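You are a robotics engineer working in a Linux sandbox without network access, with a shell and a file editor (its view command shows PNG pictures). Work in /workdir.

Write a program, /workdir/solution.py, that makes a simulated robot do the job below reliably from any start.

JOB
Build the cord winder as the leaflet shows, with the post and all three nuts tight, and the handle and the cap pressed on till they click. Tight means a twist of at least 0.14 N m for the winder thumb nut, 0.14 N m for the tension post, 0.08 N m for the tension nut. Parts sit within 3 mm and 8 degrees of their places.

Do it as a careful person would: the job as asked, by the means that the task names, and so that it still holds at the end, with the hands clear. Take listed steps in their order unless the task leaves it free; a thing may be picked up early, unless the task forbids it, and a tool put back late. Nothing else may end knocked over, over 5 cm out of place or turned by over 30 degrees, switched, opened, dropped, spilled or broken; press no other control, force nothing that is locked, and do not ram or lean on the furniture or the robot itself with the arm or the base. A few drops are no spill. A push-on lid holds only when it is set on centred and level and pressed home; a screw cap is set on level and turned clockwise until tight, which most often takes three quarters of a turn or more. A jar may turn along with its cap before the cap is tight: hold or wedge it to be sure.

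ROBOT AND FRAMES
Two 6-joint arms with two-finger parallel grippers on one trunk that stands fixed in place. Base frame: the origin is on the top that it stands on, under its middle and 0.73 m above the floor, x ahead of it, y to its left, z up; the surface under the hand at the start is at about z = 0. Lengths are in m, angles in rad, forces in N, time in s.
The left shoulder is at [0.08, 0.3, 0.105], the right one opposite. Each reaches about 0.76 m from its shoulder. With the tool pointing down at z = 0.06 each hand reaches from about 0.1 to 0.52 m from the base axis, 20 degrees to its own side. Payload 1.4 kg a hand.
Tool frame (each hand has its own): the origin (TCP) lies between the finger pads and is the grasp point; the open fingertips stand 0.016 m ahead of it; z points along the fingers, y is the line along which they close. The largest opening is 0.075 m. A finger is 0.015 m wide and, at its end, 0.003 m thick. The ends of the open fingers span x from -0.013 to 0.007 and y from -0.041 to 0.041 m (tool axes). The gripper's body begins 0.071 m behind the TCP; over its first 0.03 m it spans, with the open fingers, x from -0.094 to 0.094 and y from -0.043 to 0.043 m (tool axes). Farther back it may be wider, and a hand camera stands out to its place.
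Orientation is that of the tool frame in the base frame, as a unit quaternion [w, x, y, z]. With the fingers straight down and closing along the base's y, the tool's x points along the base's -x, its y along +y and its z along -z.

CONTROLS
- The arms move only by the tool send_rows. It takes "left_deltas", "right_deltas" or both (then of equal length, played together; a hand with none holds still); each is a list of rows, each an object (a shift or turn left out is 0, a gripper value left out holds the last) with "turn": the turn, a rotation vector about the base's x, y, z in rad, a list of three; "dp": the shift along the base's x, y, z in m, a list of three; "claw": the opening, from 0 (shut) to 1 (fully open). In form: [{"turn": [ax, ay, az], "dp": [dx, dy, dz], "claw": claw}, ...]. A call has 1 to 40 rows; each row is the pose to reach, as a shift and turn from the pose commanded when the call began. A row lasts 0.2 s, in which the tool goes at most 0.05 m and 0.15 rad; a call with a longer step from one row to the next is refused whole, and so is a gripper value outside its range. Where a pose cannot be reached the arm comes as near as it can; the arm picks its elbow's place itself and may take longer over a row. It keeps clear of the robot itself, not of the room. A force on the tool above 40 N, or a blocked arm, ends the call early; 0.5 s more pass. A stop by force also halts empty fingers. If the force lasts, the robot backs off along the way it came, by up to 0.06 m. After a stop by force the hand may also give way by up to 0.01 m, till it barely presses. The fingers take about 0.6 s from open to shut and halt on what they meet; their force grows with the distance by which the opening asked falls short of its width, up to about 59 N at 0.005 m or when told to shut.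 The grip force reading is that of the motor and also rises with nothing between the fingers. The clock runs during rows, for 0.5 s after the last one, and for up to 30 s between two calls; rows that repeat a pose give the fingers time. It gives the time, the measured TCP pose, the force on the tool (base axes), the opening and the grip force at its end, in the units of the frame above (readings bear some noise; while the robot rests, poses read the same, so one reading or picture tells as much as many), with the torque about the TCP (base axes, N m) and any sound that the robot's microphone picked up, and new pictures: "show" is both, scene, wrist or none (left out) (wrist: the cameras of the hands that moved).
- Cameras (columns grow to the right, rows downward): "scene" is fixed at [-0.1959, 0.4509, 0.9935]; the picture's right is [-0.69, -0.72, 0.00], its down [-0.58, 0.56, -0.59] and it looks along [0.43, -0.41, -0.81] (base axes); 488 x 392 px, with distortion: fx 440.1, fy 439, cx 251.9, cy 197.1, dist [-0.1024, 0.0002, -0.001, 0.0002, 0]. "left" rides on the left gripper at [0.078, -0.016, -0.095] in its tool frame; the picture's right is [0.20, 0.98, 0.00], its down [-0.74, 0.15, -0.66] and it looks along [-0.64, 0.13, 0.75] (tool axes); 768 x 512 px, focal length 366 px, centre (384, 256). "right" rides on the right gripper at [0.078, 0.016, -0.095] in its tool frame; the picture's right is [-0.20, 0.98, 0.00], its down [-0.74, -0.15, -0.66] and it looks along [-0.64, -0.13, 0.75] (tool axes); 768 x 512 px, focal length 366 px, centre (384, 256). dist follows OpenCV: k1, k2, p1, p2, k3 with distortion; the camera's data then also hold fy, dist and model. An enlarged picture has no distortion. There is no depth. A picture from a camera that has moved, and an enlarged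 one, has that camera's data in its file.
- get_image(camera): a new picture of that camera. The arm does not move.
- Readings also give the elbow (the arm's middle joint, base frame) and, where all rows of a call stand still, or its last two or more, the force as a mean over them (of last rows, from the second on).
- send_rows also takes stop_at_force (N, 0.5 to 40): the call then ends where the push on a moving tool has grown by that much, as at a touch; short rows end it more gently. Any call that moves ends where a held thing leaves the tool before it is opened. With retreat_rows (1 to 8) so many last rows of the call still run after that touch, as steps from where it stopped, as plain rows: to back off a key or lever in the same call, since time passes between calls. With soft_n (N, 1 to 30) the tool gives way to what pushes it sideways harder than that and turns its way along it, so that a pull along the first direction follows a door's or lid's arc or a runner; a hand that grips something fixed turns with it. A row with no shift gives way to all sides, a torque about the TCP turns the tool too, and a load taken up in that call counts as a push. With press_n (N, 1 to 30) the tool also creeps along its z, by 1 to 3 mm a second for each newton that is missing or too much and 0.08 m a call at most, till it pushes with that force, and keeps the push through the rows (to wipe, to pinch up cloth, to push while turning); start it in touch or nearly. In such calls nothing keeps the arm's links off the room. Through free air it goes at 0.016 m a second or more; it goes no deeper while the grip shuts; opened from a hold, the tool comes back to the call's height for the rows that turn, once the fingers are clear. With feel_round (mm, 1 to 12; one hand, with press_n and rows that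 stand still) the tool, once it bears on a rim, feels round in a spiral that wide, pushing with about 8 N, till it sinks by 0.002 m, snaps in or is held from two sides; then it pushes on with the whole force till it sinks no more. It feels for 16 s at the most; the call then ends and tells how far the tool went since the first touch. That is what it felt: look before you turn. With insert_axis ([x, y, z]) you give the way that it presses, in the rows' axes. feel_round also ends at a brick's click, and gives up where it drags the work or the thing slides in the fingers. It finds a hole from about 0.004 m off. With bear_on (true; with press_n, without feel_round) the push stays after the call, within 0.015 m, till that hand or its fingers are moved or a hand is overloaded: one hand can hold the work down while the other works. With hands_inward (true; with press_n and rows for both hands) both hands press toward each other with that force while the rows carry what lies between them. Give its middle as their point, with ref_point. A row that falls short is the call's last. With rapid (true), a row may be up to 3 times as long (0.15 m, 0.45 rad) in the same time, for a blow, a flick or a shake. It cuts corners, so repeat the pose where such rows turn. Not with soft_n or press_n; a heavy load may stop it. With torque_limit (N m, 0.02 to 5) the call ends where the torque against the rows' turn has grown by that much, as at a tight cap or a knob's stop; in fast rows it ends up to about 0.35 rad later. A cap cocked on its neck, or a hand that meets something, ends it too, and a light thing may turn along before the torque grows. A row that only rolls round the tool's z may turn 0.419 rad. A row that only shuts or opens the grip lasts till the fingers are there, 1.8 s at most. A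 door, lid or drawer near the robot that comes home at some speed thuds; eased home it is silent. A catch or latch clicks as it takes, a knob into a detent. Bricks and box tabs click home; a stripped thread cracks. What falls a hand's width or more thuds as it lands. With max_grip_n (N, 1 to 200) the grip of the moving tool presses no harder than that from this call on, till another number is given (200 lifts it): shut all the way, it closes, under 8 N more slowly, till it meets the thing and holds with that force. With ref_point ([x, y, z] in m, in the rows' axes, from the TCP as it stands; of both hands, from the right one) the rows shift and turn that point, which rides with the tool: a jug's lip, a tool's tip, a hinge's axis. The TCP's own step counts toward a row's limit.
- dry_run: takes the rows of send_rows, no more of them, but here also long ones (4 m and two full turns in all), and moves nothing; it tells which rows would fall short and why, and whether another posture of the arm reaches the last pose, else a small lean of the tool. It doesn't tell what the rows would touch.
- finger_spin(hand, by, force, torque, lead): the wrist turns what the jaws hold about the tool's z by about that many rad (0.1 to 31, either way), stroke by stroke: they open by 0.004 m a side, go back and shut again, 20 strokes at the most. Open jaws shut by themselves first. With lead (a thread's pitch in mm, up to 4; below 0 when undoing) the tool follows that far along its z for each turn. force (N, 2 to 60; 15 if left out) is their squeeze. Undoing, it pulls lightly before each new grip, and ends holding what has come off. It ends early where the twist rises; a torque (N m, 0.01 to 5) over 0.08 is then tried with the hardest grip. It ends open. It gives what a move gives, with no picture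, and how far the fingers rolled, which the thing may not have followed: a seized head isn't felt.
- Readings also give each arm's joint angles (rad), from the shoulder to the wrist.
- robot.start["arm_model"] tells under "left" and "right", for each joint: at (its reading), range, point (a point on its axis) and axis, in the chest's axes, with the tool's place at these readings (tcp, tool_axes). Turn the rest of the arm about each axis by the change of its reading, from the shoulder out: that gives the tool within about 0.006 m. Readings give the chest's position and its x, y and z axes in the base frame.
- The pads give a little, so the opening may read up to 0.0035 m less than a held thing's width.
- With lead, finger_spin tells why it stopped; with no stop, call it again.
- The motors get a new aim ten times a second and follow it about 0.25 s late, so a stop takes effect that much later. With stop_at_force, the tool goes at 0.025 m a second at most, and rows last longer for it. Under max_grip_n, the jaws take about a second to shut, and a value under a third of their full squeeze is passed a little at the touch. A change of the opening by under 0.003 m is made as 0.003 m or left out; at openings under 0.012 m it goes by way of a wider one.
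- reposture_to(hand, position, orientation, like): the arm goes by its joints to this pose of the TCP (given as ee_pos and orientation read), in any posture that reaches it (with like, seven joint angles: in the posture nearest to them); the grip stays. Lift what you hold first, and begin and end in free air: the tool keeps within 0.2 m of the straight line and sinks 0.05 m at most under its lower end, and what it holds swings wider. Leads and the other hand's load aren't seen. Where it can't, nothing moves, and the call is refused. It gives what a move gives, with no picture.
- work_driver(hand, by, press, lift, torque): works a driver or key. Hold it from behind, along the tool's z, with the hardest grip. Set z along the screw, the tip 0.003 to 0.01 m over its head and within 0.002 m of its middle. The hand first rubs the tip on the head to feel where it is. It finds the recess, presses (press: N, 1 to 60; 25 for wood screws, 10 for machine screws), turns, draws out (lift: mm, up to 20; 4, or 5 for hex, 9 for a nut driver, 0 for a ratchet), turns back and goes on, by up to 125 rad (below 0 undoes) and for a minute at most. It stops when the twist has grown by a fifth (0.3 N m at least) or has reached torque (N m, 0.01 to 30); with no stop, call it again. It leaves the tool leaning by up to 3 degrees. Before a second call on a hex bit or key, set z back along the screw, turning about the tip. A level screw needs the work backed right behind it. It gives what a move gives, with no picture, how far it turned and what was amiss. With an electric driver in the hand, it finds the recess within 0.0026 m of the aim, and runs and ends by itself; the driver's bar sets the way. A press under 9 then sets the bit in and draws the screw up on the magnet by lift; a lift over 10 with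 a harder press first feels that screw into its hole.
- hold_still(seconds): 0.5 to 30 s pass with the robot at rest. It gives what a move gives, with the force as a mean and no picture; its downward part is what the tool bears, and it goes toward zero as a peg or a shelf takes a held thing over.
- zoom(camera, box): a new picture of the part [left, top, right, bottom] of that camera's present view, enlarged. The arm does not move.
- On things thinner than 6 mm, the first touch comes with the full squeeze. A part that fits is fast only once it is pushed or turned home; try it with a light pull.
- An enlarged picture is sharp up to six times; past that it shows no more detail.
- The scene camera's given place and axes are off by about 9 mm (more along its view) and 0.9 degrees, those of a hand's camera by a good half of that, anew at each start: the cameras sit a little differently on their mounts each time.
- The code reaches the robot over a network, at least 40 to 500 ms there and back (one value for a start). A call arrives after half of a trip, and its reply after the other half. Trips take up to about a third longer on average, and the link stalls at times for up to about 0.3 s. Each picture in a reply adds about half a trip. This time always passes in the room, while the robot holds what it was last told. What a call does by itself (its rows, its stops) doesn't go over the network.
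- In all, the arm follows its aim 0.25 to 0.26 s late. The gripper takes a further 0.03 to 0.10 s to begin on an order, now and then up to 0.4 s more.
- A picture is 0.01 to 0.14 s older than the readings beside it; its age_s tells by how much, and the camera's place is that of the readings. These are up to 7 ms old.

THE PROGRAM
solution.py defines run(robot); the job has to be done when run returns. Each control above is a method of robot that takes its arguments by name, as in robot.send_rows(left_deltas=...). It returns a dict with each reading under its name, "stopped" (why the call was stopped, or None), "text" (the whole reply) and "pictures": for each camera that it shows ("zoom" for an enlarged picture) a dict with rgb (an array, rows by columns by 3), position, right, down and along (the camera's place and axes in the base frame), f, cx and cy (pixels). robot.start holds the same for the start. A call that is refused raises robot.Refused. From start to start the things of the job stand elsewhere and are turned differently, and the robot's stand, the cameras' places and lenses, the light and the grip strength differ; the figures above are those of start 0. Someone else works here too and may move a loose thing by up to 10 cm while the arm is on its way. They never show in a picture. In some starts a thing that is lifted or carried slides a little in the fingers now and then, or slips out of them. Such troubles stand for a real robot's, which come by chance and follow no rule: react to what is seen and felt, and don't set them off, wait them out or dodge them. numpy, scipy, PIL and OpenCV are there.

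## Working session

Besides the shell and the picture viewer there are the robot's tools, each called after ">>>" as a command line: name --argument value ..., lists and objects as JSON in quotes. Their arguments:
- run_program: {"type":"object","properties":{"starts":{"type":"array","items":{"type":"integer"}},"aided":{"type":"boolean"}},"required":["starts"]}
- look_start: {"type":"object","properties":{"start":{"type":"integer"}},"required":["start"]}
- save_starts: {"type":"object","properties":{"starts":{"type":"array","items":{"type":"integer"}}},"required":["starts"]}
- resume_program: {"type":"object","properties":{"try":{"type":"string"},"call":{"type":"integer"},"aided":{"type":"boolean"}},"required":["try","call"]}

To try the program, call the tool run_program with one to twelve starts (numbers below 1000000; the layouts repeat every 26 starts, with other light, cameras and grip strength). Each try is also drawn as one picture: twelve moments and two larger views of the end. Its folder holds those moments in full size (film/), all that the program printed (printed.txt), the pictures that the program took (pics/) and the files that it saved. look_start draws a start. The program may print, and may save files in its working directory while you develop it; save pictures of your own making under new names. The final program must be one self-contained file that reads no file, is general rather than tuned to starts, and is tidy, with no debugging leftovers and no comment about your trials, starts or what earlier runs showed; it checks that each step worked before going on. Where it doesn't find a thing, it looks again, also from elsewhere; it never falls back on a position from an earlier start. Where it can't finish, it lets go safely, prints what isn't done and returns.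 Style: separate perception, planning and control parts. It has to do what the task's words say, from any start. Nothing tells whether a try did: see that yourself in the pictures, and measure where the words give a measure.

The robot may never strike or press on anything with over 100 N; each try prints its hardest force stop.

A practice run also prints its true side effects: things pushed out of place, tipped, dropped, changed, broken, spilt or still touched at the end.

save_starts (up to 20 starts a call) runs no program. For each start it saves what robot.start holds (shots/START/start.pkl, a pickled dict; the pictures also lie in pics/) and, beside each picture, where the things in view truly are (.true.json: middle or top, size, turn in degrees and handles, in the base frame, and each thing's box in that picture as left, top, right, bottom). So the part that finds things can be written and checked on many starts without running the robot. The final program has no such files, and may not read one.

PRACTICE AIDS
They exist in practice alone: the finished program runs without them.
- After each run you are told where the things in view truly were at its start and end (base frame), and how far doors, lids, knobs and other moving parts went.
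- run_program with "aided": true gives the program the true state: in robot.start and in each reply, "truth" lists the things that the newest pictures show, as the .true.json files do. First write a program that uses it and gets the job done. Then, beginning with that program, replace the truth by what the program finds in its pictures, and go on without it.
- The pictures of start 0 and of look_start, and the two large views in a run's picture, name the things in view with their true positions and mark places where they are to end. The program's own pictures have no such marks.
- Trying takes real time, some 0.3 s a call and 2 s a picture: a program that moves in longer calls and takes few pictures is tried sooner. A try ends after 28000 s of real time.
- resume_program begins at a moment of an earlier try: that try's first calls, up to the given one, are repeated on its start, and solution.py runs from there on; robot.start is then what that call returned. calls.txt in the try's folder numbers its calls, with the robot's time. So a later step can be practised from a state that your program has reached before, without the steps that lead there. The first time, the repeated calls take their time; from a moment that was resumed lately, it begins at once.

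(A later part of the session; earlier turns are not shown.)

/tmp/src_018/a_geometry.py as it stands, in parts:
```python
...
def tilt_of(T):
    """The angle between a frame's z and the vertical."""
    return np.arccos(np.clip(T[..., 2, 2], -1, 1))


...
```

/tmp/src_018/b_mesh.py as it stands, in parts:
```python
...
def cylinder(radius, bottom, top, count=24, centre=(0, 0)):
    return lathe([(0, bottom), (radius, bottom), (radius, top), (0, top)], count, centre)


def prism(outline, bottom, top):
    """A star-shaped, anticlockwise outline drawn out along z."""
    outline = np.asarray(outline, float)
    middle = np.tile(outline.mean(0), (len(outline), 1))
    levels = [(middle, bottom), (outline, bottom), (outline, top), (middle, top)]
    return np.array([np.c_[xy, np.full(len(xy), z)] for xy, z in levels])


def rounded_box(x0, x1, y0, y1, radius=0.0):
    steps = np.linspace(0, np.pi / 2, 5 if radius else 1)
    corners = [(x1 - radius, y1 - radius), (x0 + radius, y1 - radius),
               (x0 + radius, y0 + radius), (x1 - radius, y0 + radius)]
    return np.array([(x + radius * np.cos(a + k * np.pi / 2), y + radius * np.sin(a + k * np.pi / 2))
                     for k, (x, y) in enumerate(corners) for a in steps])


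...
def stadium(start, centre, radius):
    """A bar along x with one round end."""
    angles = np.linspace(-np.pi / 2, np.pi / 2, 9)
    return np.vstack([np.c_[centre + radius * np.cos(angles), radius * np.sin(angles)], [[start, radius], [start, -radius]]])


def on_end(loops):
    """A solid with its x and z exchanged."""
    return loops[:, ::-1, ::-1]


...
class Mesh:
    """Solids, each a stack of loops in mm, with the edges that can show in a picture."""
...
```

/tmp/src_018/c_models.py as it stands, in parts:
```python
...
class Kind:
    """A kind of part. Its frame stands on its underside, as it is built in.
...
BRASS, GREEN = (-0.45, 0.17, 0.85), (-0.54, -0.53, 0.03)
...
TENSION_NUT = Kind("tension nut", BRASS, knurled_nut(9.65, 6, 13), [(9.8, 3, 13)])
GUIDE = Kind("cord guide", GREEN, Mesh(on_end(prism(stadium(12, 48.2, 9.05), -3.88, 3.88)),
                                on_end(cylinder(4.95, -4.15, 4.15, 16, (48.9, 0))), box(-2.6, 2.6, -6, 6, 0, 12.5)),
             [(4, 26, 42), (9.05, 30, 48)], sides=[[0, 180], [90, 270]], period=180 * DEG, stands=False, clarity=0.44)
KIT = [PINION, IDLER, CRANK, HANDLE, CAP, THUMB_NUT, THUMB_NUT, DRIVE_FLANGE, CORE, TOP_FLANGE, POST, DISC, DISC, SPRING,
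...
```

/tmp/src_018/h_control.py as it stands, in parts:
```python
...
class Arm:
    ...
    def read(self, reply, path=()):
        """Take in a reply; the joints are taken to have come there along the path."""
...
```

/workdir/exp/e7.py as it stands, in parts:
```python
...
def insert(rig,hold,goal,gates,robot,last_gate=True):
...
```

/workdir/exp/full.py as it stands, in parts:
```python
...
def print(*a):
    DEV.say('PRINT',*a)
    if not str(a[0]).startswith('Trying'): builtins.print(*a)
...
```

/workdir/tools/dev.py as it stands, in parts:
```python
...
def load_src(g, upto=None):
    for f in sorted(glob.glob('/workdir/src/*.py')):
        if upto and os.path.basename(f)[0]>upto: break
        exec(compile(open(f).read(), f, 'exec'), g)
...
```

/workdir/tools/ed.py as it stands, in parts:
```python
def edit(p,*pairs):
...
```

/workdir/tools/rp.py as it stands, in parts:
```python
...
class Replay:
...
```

```bash
cd /workdir && cat > /tmp/e4.py <<'E'
exec(open('/workdir/tools/ed.py').read())
edit('b_mesh.py',
 (('def prism(outline','def rounded_box'),'''def lofted(sections):
    """A solid through star-shaped, anticlockwise outlines, each with its height."""
    loops = np.array([np.c_[outline, np.full(len(outline), z)] for outline, z in sections], float)
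    caps = np.repeat(loops[[0, -1]].mean(1, keepdims=True), loops.shape[1], 1)
    return np.concatenate([caps[:1], loops, caps[1:]])


def prism(outline, bottom, top):
    return lofted([(outline, bottom), (outline, top)])


'''))
edit('c_models.py',
 (('GUIDE = Kind(','             [(4, 26, 42)'),'''GUIDE_BLADE = lofted([(stadium(12 + inset, 48.2, 9 - inset), z) for inset, z in [
    (0.8, -4), (0.4, -3.89), (0.11, -3.6), (0, -3.2), (0, 3.2), (0.11, 3.6), (0.4, 3.89), (0.8, 4)]])
GUIDE_TENON = lofted([(rounded_box(-x, x, -y, y), z) for x, y, z in [(1.6, 5, 0), (2.6, 6, 1.2), (2.6, 6, 12.5)]])
GUIDE = Kind("cord guide", GREEN, Mesh(on_end(GUIDE_BLADE), on_end(cylinder(4.95, -4.15, 4.15, 16, (48.9, 0))), GUIDE_TENON),
'''))
E
python /tmp/e4.py; python - <<'E'
import sys; sys.path.insert(0,'/workdir/tools')
import dev; dev.load_src(globals())
print([(round(tilt_of(r)/DEG),np.round(r[2,:3],2)) for r in GUIDE.rests], len(GUIDE.mesh.blocks))
E
sed -n '/STEP idler cap/,$p' runs/018_start59/log.txt | grep -v "riddle\| search \|stroke\|twist \|board sup\|colour" | cut -c1-150 | tr -s ' ' | awk 'NR<22 || NR>52' | head -60
```

```text
[(0, array([0., 0., 1.])), (90, array([-1.,  0.,  0.])), (90, array([1., 0., 0.])), (90, array([0., 1., 0.])), (90, array([ 0., -1.,  0.]))] 4
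 298 STEP idler cap t 670 cpu 141
 301 inspect idler cap right [260.5 101.7 6.1] 0/z1/0.84/1.00 180/z0/0.76/0.28 84/z0/0.44/0.07 111/z-1/0.32/-0.02 111/z-1/0.32/-0.02 lead 0.44
 301 plan 2.8 ('right', 0) 
 304 refit sup 0.92 [-0.28 0.34 0.17] doubt 1.6
 309 touch below 3.0 2.1 [-0.1 1. 1.1]
 314 closed gap 16.9 of 18.0 [-2.9 -1.4 1. ] [ 0.3 0.5 -0.7]
 319 load sup 0.69 [-0.1 0. 1.3 0. 0.2 0.2]
 319 hover lean 1 gap 16.9 [ 0.42 -0.17 0.6 0.05 -0.08 -0.07] true z 55 (est 55.6) tilt 1 yaw 23
 326 gate 6.2 try 0 droop -0.4 [ 2.3 2.1 21.4] [3.5 2.5 6.5] [0.7 1.5 2.8] true z 49 (est 49.5) tilt 1 yaw 23
 333 gate 6.2 try 1 droop 2.6 [ 1.9 3. 20.2] [3.6 3. 6.5] [1.5 0.9 3.2] true z 49 (est 49.5) tilt 1 yaw 23
 340 gate 6.2 try 2 droop 2.8 [ 2.7 2. 21.8] [4.9 1.4 6.3] [1.6 2.1 3.5] true z 49 (est 49.3) tilt 1 yaw 23
 347 gate 6.2 try 3 droop 3.1 [ 2.3 2.2 16. ] [3.9 2. 6.5] [ 0.9 -0.7 2.2] true z 49 (est 49.4) tilt 1 yaw 23
 354 gate 6.2 try 4 droop 1.6 [ 1.3 1.2 22.6] [3.8 1.3 6.5] [1.9 0. 3.7] true z 49 (est 49.5) tilt 1 yaw 23
 361 gate 6.2 try 5 droop 0.8 [ 2.6 1.9 21.7] [4.6 3.3 6.3] [2.3 2.4 0.9] true z 49 (est 49.2) tilt 1 yaw 23
 365 load sup 0.68 [-0.05 -0.01 0.07 -0.03 0.08 -0.14]
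 365 hover lean 1 gap 16.9 [ 0.19 -0.39 0.08 -0.06 -0.08 0.01] true z 60 (est 60.4) tilt 1 yaw 22
 372 gate 6.2 try 0 droop -0.3 [ 1.4 1.8 20.3] [4.4 2.5 6.6] [0.1 1.1 5. ] true z 49 (est 49.1) tilt 1 yaw 23
 379 gate 6.2 try 1 droop 2.2 [ 2.1 2.3 24. ] [5.1 2.1 6.9] [2. 2. 3.9] true z 49 (est 49.4) tilt 1 yaw 23
 386 gate 6.2 try 2 droop 2.1 [ 3.1 2.2 18.7] [4.4 2. 6.9] [1.6 1.2 3.3] true z 49 (est 49.3) tilt 1 yaw 23
 393 gate 6.2 try 3 droop 4.1 [ 3. 2.2 18.5] [5.5 3. 6.9] [2.3 1.4 4.8] true z 49 (est 49.4) tilt 1 yaw 23
 400 gate 6.2 try 4 droop 2.5 [ 1.7 1.4 22. ] [4.3 1.6 6.9] [1.8 2.1 3. ] true z 49 (est 49.4) tilt 1 yaw 23
 545 inspect thumb nut right [ 331.3 -301.2 6.7] 0/z-0/0.67/1.00 37/z4/0.48/0.38 37/z3/0.45/0.30 180/z3/0.38/0.21 lead 0.31
 545 plan 2.6 ('right', 0) 
 548 refit sup 0.85 [-0.46 -0.28 0.43] doubt 1.3
 552 touch below 3.0 2.0 [ 0.9 -0.8 7.4]
 557 closed gap 22.8 of 23.6 [-1.6 -1.9 1. ] [ 0.4 0. -0.1]
 561 load sup 0.61 [-0.5 -0.2 1.2 -0. 0.3 -0.9]
 561 hover lean 1 gap 22.8 [-0.05 0.15 0.59 0.1 -0.06 -0.01] true z 81 (est 80.7) tilt 1 yaw -154
 568 gate 9.8 try 0 droop -1.0 [ 2.5 1.1 20.2] [3.4 2.1 8.9] [1.5 1.5 4.9] true z 73 (est 71.4) tilt 1 yaw -155
 575 gate 9.8 try 1 droop -1.0 [ 3.2 1.9 18.6] [4.8 3.2 8.9] [1.2 0.6 4.4] true z 73 (est 71.5) tilt 1 yaw -155
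 582 gate 9.8 try 2 droop -1.0 [ 2.5 2.3 21.2] [3.6 2.5 8.9] [0.4 0.7 4.5] true z 73 (est 71.5) tilt 1 yaw -155
 589 gate 9.8 try 3 droop -1.0 [ 2.9 1.2 21.7] [4. 2.1 8.8] [2.1 1.4 4.6] true z 73 (est 71.4) tilt 1 yaw -155
 596 gate 9.8 try 4 droop -0.4 [ 2.3 1.5 18.6] [4.4 3. 8.7] [1.4 1.4 4.4] true z 73 (est 71.3) tilt 1 yaw -155
 603 gate 9.8 try 5 droop -0.2 [ 3.2 1.7 22.7] [4.4 2.2 9. ] [1.1 2.1 5. ] true z 73 (est 71.6) tilt 1 yaw -155
 607 load sup 0.62 [-0.2 -0. -0.1 0. -0.2 -1.5]
 607 hover lean 1 gap 22.8 [-0.03 0.23 0.26 0.11 -0.02 -0.06] true z 85 (est 83.5) tilt 1 yaw -155
 614 gate 9.8 try 0 droop -1.0 [ 2.8 1.5 17. ] [3.9 2.9 9.2] [1.2 1.2 5.2] true z 73 (est 71.5) tilt 1 yaw -157
 621 gate 9.8 try 1 droop -1.0 [ 3.2 2.7 17.3] [4.5 3.4 9.2] [1.4 0.9 5.8] true z 73 (est 71.5) tilt 1 yaw -157
 628 gate 9.8 try 2 droop 5.5 [ 2.9 1.5 28. ] [4.6 2.2 9.1] [0.9 0.9 1.5] true z 73 (est 71.4) tilt 1 yaw -157
 635 gate 9.8 try 3 droop -1.0 [ 3. 1.6 16.2] [5.6 3.3 9.2] [1.8 2. 5.2] true z 73 (est 71.4) tilt 1 yaw -157
 642 gate 9.8 try 4 droop 5.0 [ 3.4 2.6 27.5] [4. 2.8 9.2] [0.6 0.9 3.2] true z 73 (est 71.4) tilt 1 yaw -157
 649 gate 9.8 try 5 droop -0.5 [ 4. 3.2 22. ] [3.5 2.4 9.2] [1.2 0.7 4.6] true z 73 (est 71.5) tilt 1 yaw -157
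 654 load sup 0.63 [-0.03 -0.02 -0.04 0.02 -0.02 0.3 ]
 654 hover lean 1 gap 22.8 [ 0.28 -0.2 0.49 0.1 -0.08 0.03] true z 81 (est 80.4) tilt 1 yaw 52
 661 gate 9.8 try 0 droop 0.1 [ 1.7 2.2 22.8] [4.5 1.3 8.7] [1.4 0.7 2.2] true z 73 (est 71.2) tilt 1 yaw 53
 668 gate 9.8 try 1 droop -1.0 [ 2.8 1. 23.4] [5.7 1.3 8.8] [1.2 0.8 4.8] true z 73 (est 71.2) tilt 1 yaw 53
 675 gate 9.8 try 2 droop 3.4 [ 2. 1.4 19.8] [4.3 2. 8.7] [1.1 1.9 4.3] true z 73 (est 71.2) tilt 1 yaw 53
 682 gate 9.8 try 3 droop -1.0 [ 2.6 1.6 21.6] [4.9 0.9 8.6] [0.6 1. 4.5] true z 73 (est 71.1) tilt 1 yaw 53
 689 gate 9.8 try 4 droop 3.5 [ 2.1 2.2 24.5] [4.2 1.9 8.9] [1.8 1.4 2.2] true z 73 (est 71.4) tilt 2 yaw 53
 696 gate 9.8 try 5 droop 2.7 [ 2.7 2. 25.5] [4.9 1.1 8.9] [1.4 2.3 3.8] true z 73 (est 71.4) tilt 1 yaw 53
 701 load sup 0.64 [-0.3 0. 5.7 -0.1 -0.7 -1.3]
 701 hover lean 0 gap 22.6 [-0.77 0.33 0.58 0.02 -0.02 0.17] true z 77 (est 75.8) tilt 2 yaw -162
 706 gate 9.8 try 0 droop 0.0 [ 3.9 1.2 21.4] [5.4 2. 8.8] [1.7 2. 3.7] true z 73 (est 71.4) tilt 1 yaw -163
 713 gate 9.8 try 1 droop -0.3 [ 3.8 1.5 18.9] [4.7 2.4 8.6] [1.4 1. 3.4] true z 73 (est 71.2) tilt 1 yaw -163
 720 gate 9.8 try 2 droop -1.0 [ 5.1 2.2 22. ] [6. 3. 8.4] [1.6 0.7 3.8] true z 73 (est 71.0) tilt 1 yaw -163
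 727 gate 9.8 try 3 droop -1.0 [ 3.3 1.3 19.3] [4.3 2. 8.4] [2.5 1.7 5.7] true z 73 (est 70.9) tilt 1 yaw -163
 734 gate 9.8 try 4 droop -1.0 [ 3.7 2.2 21.4] [4.7 3.2 8.5] [0.8 1.9 3.5] true z 73 (est 71.1) tilt 1 yaw -163
 741 gate 9.8 try 5 droop -1.0 [ 3.9 1.1 16.6] [4.7 2.7 8.3] [1. 0.4 3.2] true z 73 (est 70.8) tilt 1 yaw -163
 742 PRINT Trying again, as the thumb nut on the crank wheel does not go on
 747 load sup 0.70 [ 0.14 0.02 -0.47 0.05 0.28 -0.78]
```

```bash
cd /workdir && cat tools/calls.py; python tools/calls.py 018_start59 315 333 | cut -c1-260; sed -n '/STEP crank handle/,/STEP idler cap/p' runs/018_start59/log.txt | grep -v "riddle\|stroke\|twist \|board sup\|colour" | cut -c1-250 | tr -s ' '
```

```text
# usage: calls.py run a b : joint readings and forces per call
import sys; sys.path.insert(0,'/workdir/tools')
import dev,numpy as np
np.set_printoptions(suppress=True,linewidth=200,precision=1)
run=sys.argv[1]; run=run if '/' in run else 'runs/'+run
a,b=map(int,sys.argv[2:4]); g={}; dev.load_src(g,'a')
K=None
for n,name,kw,r,t in dev.read_log(run):
    if name=='start': K={s:g['Kinematics'](r,s) if False else None for s in('left','right')}
    if a<=n<=b and name=='send_rows':
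        s='left' if 'left_deltas' in kw else 'right'; d=kw[s+'_deltas']
        print(n,s[0],len(d),'claw %.2f'%d[0]['claw'] if 'claw' in d[0] else '','dp',np.array(d[-1]['dp'])*1e3,'p',np.array(r[s+'_ee_pos'])*1e3,'q',' '.join('%.3f'%x for x in r[s+'_joint angles']),'F',np.array(r[s+'_contact_force']),'gap %.1f'%(r[s+'_finger_gap']*1e3),r.get('stopped') or '',r.get('heard') or '')
315 r 8  dp [10.  -0.2 40.8] p [264.2 118.9  62. ] q 1.025 0.698 0.000 1.136 1.241 1.573 1.709 F [-1.2 -0.1 -1.1] gap 16.9  
316 r 27  dp [  56.9 -174.6   57.2] p [323.3 -55.9 123.9] q 0.852 0.347 0.000 1.415 1.337 1.548 -1.230 F [2.1 3.3 1.2] gap 16.9  
317 r 8  dp [  4.6  -2.5 -60.6] p [328.  -61.4  69.2] q 0.840 0.316 0.000 1.677 1.122 1.546 -1.573 F [-2.  -0.4  0. ] gap 16.9  
320 r 1  dp [ 2.3 -0.9  4.3] p [329.3 -60.7  69.3] q 0.838 0.314 0.000 1.679 1.115 1.548 -1.573 F [1.2 1.5 0.8] gap 16.9  
321 r 4  dp [-0.  -0.  -3.5] p [330.3 -59.2  69.1] q 0.838 0.314 0.000 1.679 1.108 1.548 -1.578 F [0.2 0.  1.2] gap 16.9  
322 r 1  dp [ 1.9 -1.9  2.9] p [330.7 -61.8  70.2] q 0.834 0.328 0.000 1.656 1.141 1.548 -1.595 F [-0.1 -0.3 -1. ] gap 16.9  
323 r 1  dp [-1.   1.3  0.3] p [329.7 -60.4  72.1] q 0.833 0.342 0.000 1.628 1.173 1.538 -1.604 F [-2.4 -2.1 -0.7] gap 16.9  
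324 r 1  dp [ 1.9 -1.3  2.9] p [330.8 -60.6  74.2] q 0.833 0.360 0.000 1.597 1.204 1.541 -1.611 F [-3.4 -2.  -1.6] gap 16.9  
325 r 1  dp [-0.5  0.8  1.7] p [330.9 -60.5  77.3] q 0.831 0.370 0.000 1.569 1.237 1.539 -1.620 F [-1.7 -1.1 -0.8] gap 16.9  
326 r 12  dp [ -2.4   1.2 -17.2] p [330.3 -59.   64.1] q 0.838 0.319 0.000 1.693 1.091 1.546 -1.583 F [0.7 1.5 2.8] gap 16.9  
327 r 4  dp [-1.6 -2.  12.8] p [328.9 -61.5  66.5] q 0.836 0.319 0.000 1.682 1.114 1.546 -1.587 F [-0.3 -0.1 -0.1] gap 16.9  
328 r 4  dp [ 1.7  1.9 -0.3] p [331.2 -59.2  69. ] q 0.836 0.319 0.000 1.674 1.112 1.548 -1.585 F [0.3 1.6 0. ] gap 16.9  
329 r 1  dp [-0.3  0.4 -1.3] p [328.7 -59.7  70.8] q 0.833 0.328 0.000 1.651 1.148 1.529 -1.602 F [-1.9 -1.8 -0.3] gap 16.9  
330 r 1  dp [ 2.8 -2.2  3.1] p [330.6 -60.   73. ] q 0.831 0.344 0.000 1.623 1.176 1.534 -1.614 F [ 0.6 -0.7  1. ] gap 16.9  
331 r 1  dp [0.3 0.  1.9] p [330.7 -61.   74.4] q 0.827 0.358 0.000 1.597 1.210 1.532 -1.627 F [-2.5 -2.8 -0.7] gap 16.9  
332 r 1  dp [-1.3  1.5  1. ] p [330.6 -59.8  76.1] q 0.826 0.374 0.000 1.567 1.239 1.524 -1.639 F [-2.3 -1.8 -1. ] gap 16.9  
333 r 10  dp [ -1.6   0.3 -14.8] p [330.3 -58.7  64.1] q 0.836 0.314 0.000 1.698 1.084 1.541 -1.585 F [1.5 0.9 3.2] gap 16.9  
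 222 STEP crank handle t 534 cpu 128
 225 inspect crank handle right [113.5 122.2 9.4] 89/z0/0.75/1.00 89/z0/0.63/0.26 89/z0/0.63/0.26 lead 0.39
 225 plan 10.1 ('left', 105) layover
 230 refit sup 0.67 [-0.43 -0.38 -0.36] doubt 1.8
 234 touch below 2.5 1.6 [ 0.7 -1. 6.9]
 236 closed gap 18.1 of 18.8 [ 0.5 -1.7 0.7] [-0.7 0.2 -0.5]
 237 PRINT Trying again, as the left arm was stopped: stopped in row 8 (left hand): the held thing left the tool; the commanded pose is now the measured one
 239 PRINT Trying again, as the crank handle has slipped out
 244 search 0 ['handle'] interest 82.4
 247 found crank handle [137.3 116.3 9.4] tilt 90 sup 0.56 vis 1.00 [1. 1. 0.] rest
 250 inspect crank handle left [137.3 116.3 9.4] 87/z1/0.65/1.00 87/z1/0.65/1.00 90/z0/0.64/0.50 lead 0.19
 250 plan 8.2 ('left', 42) 
 253 refit sup 0.49 [ 0.52 0.67 -0.68] doubt 1.6
 257 touch below 2.3 1.6 [-0.1 9.1 12.4]
 259 closed gap 17.9 of 18.8 [ 1.5 -0.9 1. ] [-0.6 -0.5 -0.3]
 263 load sup 0.47 [ 0.46 -0.33 0.57 0.42 -0.27 -0.59]
 264 wheel 0.77 0.85 [-0.2 -0.31 -0.11 0.14 -0.26 0. ]
 264 hover lean 42 gap 17.9 [-0.37 -0.56 0.6 -0.09 0.08 0.03] true z 102 (est 104.4) tilt 2 yaw -89
 268 gate 24.0 try 0 droop 0.4 [ 0. 0. 27.6] [ 0.1 0.4 17.4] [0. 0.6 0.3] true z 87 (est 89.9) tilt 1 yaw -90
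 274 wheel 0.78 0.77 [-0.21 -0.4 -0.16 0.36 -0.22 -0.29]
 275 check sup 0.55 vis 1.00 [0.5 0.2 1.9 0.3 0.4 0.1]
 279 wheel 0.68 0.81 [-0.09 -0.34 0.13 -0.19 0.12 -0.02]
 287 closed gap 17.9 of 18.8 [-1.9 -0.5 2.3] [0.1 0. 0.4]
 290 press 8 [0. 0.2 6.3] 53.1 
 291 press 15 [-0.6 -0.5 11.4] 51.9 
 292 press 22 [-1.3 -0.1 16. ] 50.2 snap
 297 wheel 0.65 0.7 [ 0.3 0.3 0.2 -0.1 0.2 -4.3]
 298 check sup 0.57 vis 1.00 [-0.7 0.8 -0.5 1.8 1.2 -0.6]
 298 STEP idler cap t 670 cpu 141
```

```bash
cd /workdir && cat > /tmp/t.py <<'E'
exec(open('/workdir/tools/rp.py').read())
R=Replay('018_start59')
for n in range(234,248):
    name,kw,r=R.calls[n]
    if 'right_moment' in r: print(n,name,r['right_contact_force'],r['right_moment'],r['right_ee_pos'],r['right_joint angles'])
print(R.calls[237][2]['text'][:600])
E
python /tmp/t.py
```

```text
234 send_rows [0.7, -0.3, 0.3] [0.04, -0.03, 0.04] [0.2005, -0.2986, 0.17] [0.007, -0.443, 0.0, 1.97, 1.468, 1.569, 0.005]
235 send_rows [1.2, 0.2, 0.3] [-0.02, 0.01, 0.02] [0.2005, -0.2986, 0.17] [0.007, -0.443, 0.0, 1.97, 1.468, 1.569, 0.005]
236 send_rows [0.9, 0.8, 0.7] [0.01, -0.02, 0.02] [0.2005, -0.2986, 0.17] [0.007, -0.443, 0.0, 1.97, 1.468, 1.569, 0.005]
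237 send_rows [1.4, 0.5, 1.2] [0.06, -0.03, 0.02] [0.2005, -0.2986, 0.17] [0.007, -0.443, 0.0, 1.97, 1.468, 1.569, 0.005]
238 send_rows [-0.1, 0.2, -0.4] [0.0, 0.01, 0.01] [0.2007, -0.2982, 0.17] [0.009, -0.443, 0.0, 1.97, 1.468, 1.569, 0.005]
239 send_rows [0.0, 0.0, 0.1] [-0.05, -0.01, 0.01] [0.2007, -0.2982, 0.17] [0.009, -0.443, 0.0, 1.97, 1.468, 1.569, 0.005]
240 send_rows [0.0, 0.2, -0.7] [0.0, 0.01, -0.04] [0.2007, -0.2982, 0.17] [0.009, -0.443, 0.0, 1.97, 1.468, 1.569, 0.005]
241 send_rows [-0.3, -0.1, -0.5] [-0.02, 0.02, -0.01] [0.2007, -0.2982, 0.17] [0.009, -0.443, 0.0, 1.97, 1.468, 1.569, 0.005]
242 send_rows [-0.4, 0.0, 0.6] [-0.01, 0.02, 0.0] [0.2007, -0.2982, 0.17] [0.009, -0.443, 0.0, 1.97, 1.468, 1.569, 0.005]
243 send_rows [-0.4, 1.0, 0.0] [0.0, 0.01, 0.0] [0.2007, -0.2983, 0.1698] [0.009, -0.443, 0.0, 1.97, 1.468, 1.569, 0.005]
244 reposture_to [0.0, -0.2, 0.5] [-0.02, 0.03, -0.01] [0.2007, -0.2983, 0.1698] [0.009, -0.443, 0.0, 1.97, 1.468, 1.569, 0.005]
245 send_rows [-0.1, -0.3, 0.1] [0.02, 0.03, 0.0] [0.2007, -0.2984, 0.1698] [0.009, -0.443, 0.0, 1.97, 1.468, 1.569, 0.005]
clock: 568.4
left_ee_pos: [0.1172, 0.1132, 0.0589]
left_orientation: [-0.141, 0.516, 0.842, 0.066]
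left_contact_force: [-1.1, 0.7, -1.6]
left_moment: [-0.03, 0.01, 0.01]
left_finger_gap: 0.0104
left_finger_force: 0.0
left_joint angles: [1.197, 0.201, 0.0, 1.97, 1.274, 1.506, 0.089]
left_elbow: [0.0871, 0.232, 0.3642]
right_ee_pos: [0.2005, -0.2986, 0.17]
right_orientation: [0.073, -0.001, 0.997, 0.001]
right_contact_force: [1.4, 0.5, 1.2]
right_moment: [0.06, -0.03, 0.02]
right_finger_gap: 0.0152
right_finger_force: 0.2
right_joint angles: [0.007, -0.443, 0.0, 1.97, 1.468, 1.569, 0.005]
right_
```

```bash
cd /workdir && sed -n '/STEP drive flange/,$p' runs/018_start62/log.txt | grep -v "riddle\|stroke\|twist \|colour" | cut -c1-170 | tr -s ' ' | head -50; python tools/calls.py 018_start62 552 572 | cut -c1-230
```

```text
 471 STEP drive flange t 933 cpu 151
 473 board sup 0.00 vis 0.00 True [-0. 0. -0. -0. 0. 0.]
 473 board sup 0.88 vis 0.45 False [-0.6 -1.3 0.6 0.2 0. 0.2]
 474 inspect drive flange right [ 720.1 -236.9 5.4] 0/z-0/0.68/1.00 180/z-0/0.37/0.08 lead 0.40
 474 plan inf None 
 476 board sup 0.00 vis 0.00 True [ 0. -0. -0. 0. 0. 0.]
 476 board sup 0.88 vis 0.68 False [-0.1 -1.5 0.3 -0. -0.1 -0.1]
 477 inspect tension spring right [ 662.3 -219.8 7. ] 0/z-0/0.63/1.00 95/z-1/0.43/0.32 lead 0.31
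 477 aside tension spring right 37
 479 board sup 0.00 vis 0.00 True [ 0. 0. -0. -0. -0. 0.]
 479 board sup 0.02 vis 0.20 False [-0.19 0.03 -0.59 -0.01 0.07 0.04]
 480 refit sup 0.69 [10.4 7.1 6.5] doubt 2.1
 480 PRINT Trying again, as the right arm cannot reach that far
 485 board sup 0.00 vis 0.00 True [-0. 0. -0. -0. -0. 0.]
 485 board sup 0.92 vis 0.41 False [-0.07 0.48 0.55 0.1 0.11 0.08]
 485 gone tension spring [ 683.7 -214.1 8.9]
 486 found tension spring [ 662.4 -218.9 6.9] tilt 0 sup 0.43 vis 1.00 [0.9 1. 0. ] rest
 487 inspect drive flange right [ 725.1 -237.3 5.8] 0/z-0/0.70/1.00 180/z-0/0.34/0.02 lead 0.42
 487 plan inf None 
 489 board sup 0.00 vis 0.00 True [-0. 0. -0. 0. -0. 0.]
 489 board sup 0.88 vis 0.69 False [ 0.01 -0.28 0.12 -0.04 -0.1 -0.08]
 490 inspect tension spring right [ 662.4 -218.9 6.9] 0/z-0/0.65/1.00 95/z-2/0.43/0.31 lead 0.33
 490 aside tension spring right 41
 492 board sup 0.00 vis 0.00 True [-0. -0. -0. 0. 0. 0.]
 492 board sup 0.04 vis 0.45 False [ 0.76 -0.03 0.93 0.04 -0.21 -0.04]
 493 refit sup 0.16 [ 7.5 4.1 10.4] doubt 2.1
 493 PRINT Trying again, as the tension spring is not where it was
 498 board sup 0.00 vis 0.00 True [-0. 0. -0. 0. 0. -0.]
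 498 board sup 0.81 vis 0.43 False [ 0.3 -1.5 1.3 0.1 -0. -0.2]
 499 inspect drive flange right [ 724.7 -236.6 5.7] 0/z0/0.70/1.00 180/z-0/0.40/0.15 lead 0.41
 499 plan inf None 
 501 board sup 0.00 vis 0.00 True [ 0. 0. 0. 0. 0. -0.]
 501 board sup 0.87 vis 0.69 False [ 0.06 0.27 0.05 0.03 -0.1 -0.02]
 502 inspect tension spring right [ 663.3 -219.7 7. ] 0/z-0/0.64/1.00 lead 0.37
 502 aside tension spring right 41
 504 board sup 0.00 vis 0.00 True [-0. 0. -0. 0. 0. 0.]
 504 board sup 0.03 vis 0.19 False [ 0.43 0.43 0.58 0.02 -0.11 0.05]
 505 refit sup 0.73 [7. 4.3 4.2] doubt 2.0
 510 touch below 4.0 -1.6 [ 0.2 -0.8 3.6]
 513 closed gap 7.8 of 9.4 [0.9 0.8 1.6] [-0.7 -0.7 -0.2]
 517 load sup 0.44 [-2. 1.5 2.8 -0.7 16.9 -0.6]
 524 board sup 0.00 vis 0.00 True [-0. 0. 0. 0. -0. 0.]
 524 board sup 0.70 vis 0.43 False [-0.7 -0.5 -1.1 -0.2 0. -0.1]
 525 inspect drive flange right [ 725.5 -239.5 6. ] 0/z-0/0.68/1.00 179/z-0/0.36/0.06 lead 0.40
 525 plan inf None 
 527 board sup 0.00 vis 0.00 True [-0. 0. -0. 0. 0. -0.]
 527 board sup 0.72 vis 0.39 False [-0.7 1.1 -1.5 0. 0.2 0.1]
 528 inspect cord guide right [ 641.2 -293.5 41. ] 0/z12/0.91/1.00 0/z12/0.91/0.99 0/z12/0.91/0.99 90/z12/0.42/0.14 90/z12/0.37/0.05 lead 0.62
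 528 aside cord guide right 52
 530 board sup 0.00 vis 0.00 True [ 0. 0. -0. 0. -0. 0.]
555 r 12  dp [ 145.3 -254.1   35.7] p [ 200.3 -299.7  170.1] q 0.000 -0.445 0.000 1.970 1.468 1.567 -0.005 F [1.1 2.5 0. ] gap 14.8  
556 l 17 claw 0.20 dp [ -2.7 166.5   0.8] p [194.4 464.9 169.7] q -0.080 -0.400 0.000 2.325 1.349 2.416 -1.559 F [ 0.7 -1.5  0.7] gap 15.1  
558 l 33 claw 0.20 dp [ 134.3 -540.2  -19.5] p [328.3 -70.7 155. ] q 0.642 0.527 0.000 1.295 1.134 0.913 1.541 F [-0.9  0.7 -0.8] gap 15.1  
560 l 37 claw 0.20 dp [-375.4  218.1   31.9] p [-45.3 144.9 183. ] q 1.574 -0.461 0.000 2.066 1.470 1.169 1.386 F [0.6 0.8 0.4] gap 15.1  
562 l 25 claw 0.20 dp [ -56.1 -115.6  -86.3] p [-87.8 124.2 194. ] q 2.175 -0.183 0.000 1.703 1.410 1.588 0.609 F [ 0.4 -0.9  1.5] gap 15.1  
563 l 1  dp [0. 0. 0.] p [-87.9 124.2 194. ] q 2.175 -0.183 0.000 1.703 1.410 1.588 0.609 F [0.6 0.1 0.3] gap 15.1  
564 l 1 claw 0.20 dp [0. 0. 0.] p [-87.9 124.2 194. ] q 2.175 -0.183 0.000 1.703 1.410 1.588 0.609 F [ 0.5 -0.5  0.8] gap 15.1  
565 l 6  dp [ 0.3 -1.2 31.2] p [-87.9 124.2 194. ] q 2.175 -0.183 0.000 1.703 1.410 1.588 0.609 F [0.8 0.  0.7] gap 15.1  
566 l 1  dp [0. 0. 0.] p [-87.9 124.2 194. ] q 2.175 -0.183 0.000 1.703 1.410 1.588 0.609 F [ 1.1 -0.7  0.9] gap 15.1  
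567 l 1 claw 0.20 dp [0. 0. 0.] p [-87.9 124.2 194. ] q 2.175 -0.183 0.000 1.703 1.410 1.588 0.609 F [-0.1 -0.6  0.1] gap 15.1  
568 l 6  dp [ 0.4 -1.2 31.2] p [-87.9 124.2 194. ] q 2.175 -0.183 0.000 1.703 1.410 1.588 0.609 F [-0.4 -1.2  0.6] gap 15.1  
569 l 1  dp [0. 0. 0.] p [-87.9 124.2 194. ] q 2.175 -0.183 0.000 1.703 1.410 1.588 0.609 F [ 0.8 -0.2  1.2] gap 15.1  
570 l 1 claw 0.20 dp [0. 0. 0.] p [-87.9 124.2 194. ] q 2.175 -0.183 0.000 1.703 1.410 1.588 0.609 F [ 0.2 -0.3  1.2] gap 15.1  
571 l 6  dp [ 0.4 -1.2 31.2] p [-87.9 124.2 194. ] q 2.175 -0.183 0.000 1.703 1.410 1.588 0.609 F [ 0.6 -0.7  1.2] gap 15.1  
572 l 1  dp [0. 0. 0.] p [-87.9 124.2 194. ] q 2.175 -0.183 0.000 1.703 1.410 1.588 0.609 F [0.8 0.  1.8] gap 15.1  
```

```bash
cd /workdir; wc -l src/*.py; cat src/h_control.py
```

```text
   255 src/a_geometry.py
   192 src/b_mesh.py
   191 src/c_models.py
   215 src/d_picture.py
   206 src/e_calibration.py
   345 src/f_finding.py
   211 src/f_scanning.py
   513 src/g_planning.py
   221 src/h_control.py
   173 src/i_rig.py
   218 src/i_survey.py
   289 src/j_skills.py
   394 src/k_job.py
  3423 total


# ======================================================================================
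# Control: the arms
# ======================================================================================

class Trouble(Exception):
    """A step did not go as planned; the job looks again and tries anew."""


class OutOfSight(Trouble):
    """No camera can be brought near a place."""


class Arm:
    """Moves one arm by its joints, making up for their friction, and keeps what it last read."""

    STIFFNESS = np.array([100.0, 120.0, 100.0, 10.0, 10.0, 10.0])
    ROW_SHIFT, ROW_TURN, ROWS = 0.048, 0.145, 40

    def __init__(self, robot, model):
        self.robot, self.model, self.side, self.kinematics = robot, model, model.side, model.kinematics
        self.q, self.lag, self.reply = self.kinematics.from_reply(robot.start), np.zeros(6), robot.start
        self.heard, self.squeezing = "", False
        self.lose_track()

    @staticmethod
    def drag(q):
        """By how much each joint trails its command; friction grows with the load on it."""
        reach = 0.264 * np.sin(q[1]) + 0.25 * np.cos(q[1] + q[2] - 0.24)
        return np.array([5, max(33 * reach - 1, 4), 9.3, 5 + 6 * abs(q[1:4].sum()), 5 + 6 * abs(q[4]), 6.3]) * 1e-3

    @property
    def gap(self):
        return self.reply[self.side + "_finger_gap"]

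    @property
    def force(self):
        return np.array(self.reply[self.side + "_contact_force"])

    @property
    def hand(self):
        return self.model.hand(self.q, self.lag)

    def read(self, reply, path=()):
        """Take in a reply; the joints are taken to have come there along the path."""
        q = self.kinematics.from_reply(reply)
        trail = np.array([self.q, *path]) if len(path) else np.array([self.q, q])
        steps = np.diff(trail, axis=0)
        share = np.abs(steps) + 1e-9
        for step in steps + (q - trail[-1]) * share / share.sum(0):
            self.lag = np.clip(self.lag - step / TrueArm.PLAY, -1, 1)
        self.q, self.reply = q, reply

    @property
    def twist(self):
        """The moment with which the hand turns what it holds clockwise, as seen from above."""
        return self.reply[self.side + "_moment"][2]

    def lose_track(self):
        """Take the readings for the command, which is no longer known exactly."""
        self.aim, self.sent, self.way, self.adrift = self.q, self.kinematics.forward(self.q), np.zeros(6), True

    def reposture(self, q):
        """Let the robot go to the joint angles by itself, which also makes its command known."""
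        T = self.kinematics.forward(q)
        x, y, z, w = Rotation.from_matrix(T[:3, :3]).as_quat()
        try:
            self.read(self.robot.reposture_to(hand=self.side, position=T[:3, 3].round(4).tolist(), orientation=[w, x, y, z]))
        except self.robot.Refused as refusal:
            raise Trouble(f"a move of the {self.side} arm was refused: {refusal}") from None
        self.aim, self.sent, self.way, self.adrift = np.array(q), T, np.zeros(6), False

    def command(self, aims, path=(), claw=None, **options):
        """Send joint commands as rows, splitting the steps that are too long and rounding them as the robot does."""
        rows, last = [], self.aim
        for aim in np.clip(aims, self.kinematics.lower + 0.004, self.kinematics.upper - 0.004):
            step = difference(self.kinematics.forward(aim), self.kinematics.forward(last))
            turn = max(np.linalg.norm(step[3:]), np.abs(aim - last).max())
            count = int(max(np.linalg.norm(step[:3]) / self.ROW_SHIFT, turn / self.ROW_TURN)) + 1
            rows, last = [*rows, *np.linspace(last, aim, count + 1)[1:]], aim
        while rows:
            steps = np.array([difference(T, self.sent) for T in self.kinematics.forward(np.array(rows[:self.ROWS]))])
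            steps = np.c_[steps[:, :3].round(4), steps[:, 3:].round(3)]
            count = next((i for i, step in enumerate(steps) if np.linalg.norm(step[3:]) > 2.9), len(steps))
            deltas = [{"dp": step[:3].tolist(), "turn": step[3:].tolist()} for step in steps[:count]]
            if claw is not None:
                deltas[0]["claw"], self.squeezing = float(np.clip(claw / FULL_OPENING, 0, 1)), claw == 0
            try:
                reply = self.robot.send_rows(**{self.side + "_deltas": deltas}, **options)
            except self.robot.Refused as refusal:
                self.adrift = True
                raise Trouble(f"a move of the {self.side} arm was refused: {refusal}") from None
            self.aim, self.sent, rows = rows[count - 1], nudged(self.sent, steps[count - 1]), rows[count:]
            self.heard += str(reply.get("heard", ""))
            if reply["stopped"] or "out of reach" in reply["text"]:
                self.read(reply)
                if not reply["stopped"] and not self.adrift:
                    self.kinematics.barred = np.vstack([self.kinematics.barred, self.q])
                self.lose_track()
                raise Trouble(f"the {self.side} arm was stopped: {reply['stopped'] or 'out of reach'}")
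        self.read(reply, path)

    def follow(self, path, push=0.0, **options):
        """Run through readings, one for each row, each joint commanded ahead by its friction."""
        aims, last = [], self.q
        for q in path:
            moving = np.abs(q - last) > 4e-4
            self.way, last = np.where(moving, np.sign(q - last), self.way), np.where(moving, q, last)
            aims.append(q + self.way * self.drag(q))
        self.command(np.array(aims) + push, path, **options)

    def move(self, waypoints, speed=1.0, **options):
        """Run the joints straight from one waypoint to the next, slowing down at each."""
        path, last = [], self.q
        for q in waypoints:
            poses = self.kinematics.forward(np.linspace(last, q, 9))
            steps = np.array([difference(b, a) for a, b in zip(poses, poses[1:])])
            rows = 8 * max(np.linalg.norm(steps[:, :3], axis=1).max() / 0.042, np.linalg.norm(steps[:, 3:], axis=1).max() / 0.13)
            path += [last + share * (q - last) for share in eased(rows / speed)]
            last = q
        self.follow(path, **options)

    def line(self, start, goal, pace):
        """Readings that take the true hand straight from one pose to another, by about pace metres a row."""
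        step = difference(goal, start)
        rows = max(np.linalg.norm(step[:3]) / pace, np.linalg.norm(step[3:]) / 0.12)
        return self.model.solve(np.array([nudged(start, share * step) for share in eased(rows)]))

    def passable(self, path):
        """The beginning of a path, as far as it is within the arm's limits or at least no further beyond them than now."""
        return path[np.cumprod(self.kinematics.margin(path) > min(self.kinematics.margin(self.q) - 0.01, 0)) > 0]

    def glide(self, goal, pace=15 * MM):
        path = self.line(self.model.hand(self.q), goal, pace)
        if len(self.passable(path)) < len(path):
            raise Trouble(f"the {self.side} arm cannot reach that far")
        self.follow(path)

    def withdraw(self, lift, draw=0.0):
        """Rise straight, then draw back along the fingers, as far as the arm can."""
        top = backed_off(self.hand, lift)
        legs = [self.line(self.model.hand(self.q), top, 10 * MM), self.line(top, backed_off(top, 0, draw), 15 * MM)]
        path = self.passable(np.vstack(legs[:1 + (draw > 0)]))
        if len(path):
            self.follow(path)

    def touch_down(self, T, point, expected, most):
        """Sink slowly from the pose T till a point of the hand's frame is held up. Gives how far it got, or None."""
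        for depth in np.arange(expected + 5 * MM, most + 5 * MM, 3 * MM):
            self.glide(shifted(T, -depth * EZ), 2.5 * MM)
            sunk = (apply(T, point) - apply(self.hand, point))[2]
            if sunk < depth - 3.8 * MM:
                return sunk
        return None

    def settle(self, T, point):
        """Make up for what a point of the hand's frame has fallen short of the pose T. Gives what is left of that."""
        for _ in range(3):
            miss = apply(T, point) - apply(self.hand, point)
            if np.linalg.norm(miss[:2]) < 1.8 * MM and miss[2] > -1.2 * MM or miss[2] < -6 * MM:
                break
            self.glide(shifted(T, 0.3 * miss))
        return apply(T, point) - apply(self.hand, point)

    def wound(self, q, point, wrench):
        """By how much the joints' commands must lead for the hand to exert a force at a point, and a moment."""
        return self.model.sensitivity(q, self.lag, point)[:, :6].T @ wrench / self.STIFFNESS

    def exert(self, point, force=(0, 0, 0), moment=(0, 0, 0)):
        lead = self.wound(self.q, point, np.r_[force, moment])
        self.command([self.q + lead + np.clip(lead, -self.drag(self.q), self.drag(self.q))] * 2)

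    def relax(self):
        self.way = np.zeros(6)
        self.command([self.q])

    def circle(self, hand, axis, start, end, force=0.0, **options):
        """Turn the hand's pose about a vertical axis from one angle to another, pressing down with a force."""
        turns = start + (end - start) * eased(abs(end - start) / 0.135)
        path = self.model.solve(hinged(twist(EZ, axis), turns) @ hand)
        push = np.array([self.wound(q, axis, np.r_[0, 0, -force, 0, 0, 0]) for q in path])
        self.follow(path, push, **options)

    def trim(self, point, target, tolerance, tries=6):
        """Bring a point of the hand's frame over a target, moving only the wrist, whose steps are the finest."""
        for _ in range(tries):
            now = apply(self.hand, point)
            if np.linalg.norm((target - now)[:2]) < tolerance:
                break
            step = np.zeros(6)
            step[3:5] = np.linalg.solve(self.model.sensitivity(self.q, self.lag, now)[:2, 3:5], (target - now)[:2])
            step[np.abs(step) < 0.45 * tolerance / Body.LEVERS] = 0
            self.way = np.sign(step)
            self.command([self.q + step + self.way * (self.drag(self.q) + TrueArm.PLAY * (self.way * self.lag + 1))])

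    def set_gap(self, gap):
        self.command([self.aim], claw=gap, max_grip_n=200)

    def grip(self, force):
        self.command([self.aim], claw=0.0, max_grip_n=force)

    def view(self):
        reply = self.robot.get_image(camera=self.side)
        return View(self.model, self.q, self.lag, self.gap, Picture(reply["pictures"][self.side]))

    def enlarged(self, view, point, radius):
        """An enlarged picture of what lies within a radius of a point."""
        seen = apply(inv(view.camera), point)
        size = np.array([view.picture.width, view.picture.height])
        half = np.clip(view.picture.f * radius / max(seen[2], 0.03), 43, 255) * np.array([1.5, 1])
        middle = np.clip(view.picture.project(seen), half, size - half)
        reply = self.robot.zoom(camera=self.side, box=np.r_[middle - half, middle + half].astype(int).tolist())
        return Picture(reply["pictures"]["zoom"])


def eased(rows):
    """The shares of a way at the ends of about so many rows, beginning and ending slowly."""
    count = int(np.ceil(rows + 2.2)) if rows > 0.8 else 1 + int(rows > 0.3)
    paces = np.minimum(np.minimum(np.arange(1, count + 1) * 0.45, np.arange(count, 0, -1) ** 1.5 * 0.17), 1)
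    return np.cumsum(paces) / paces.sum()
```

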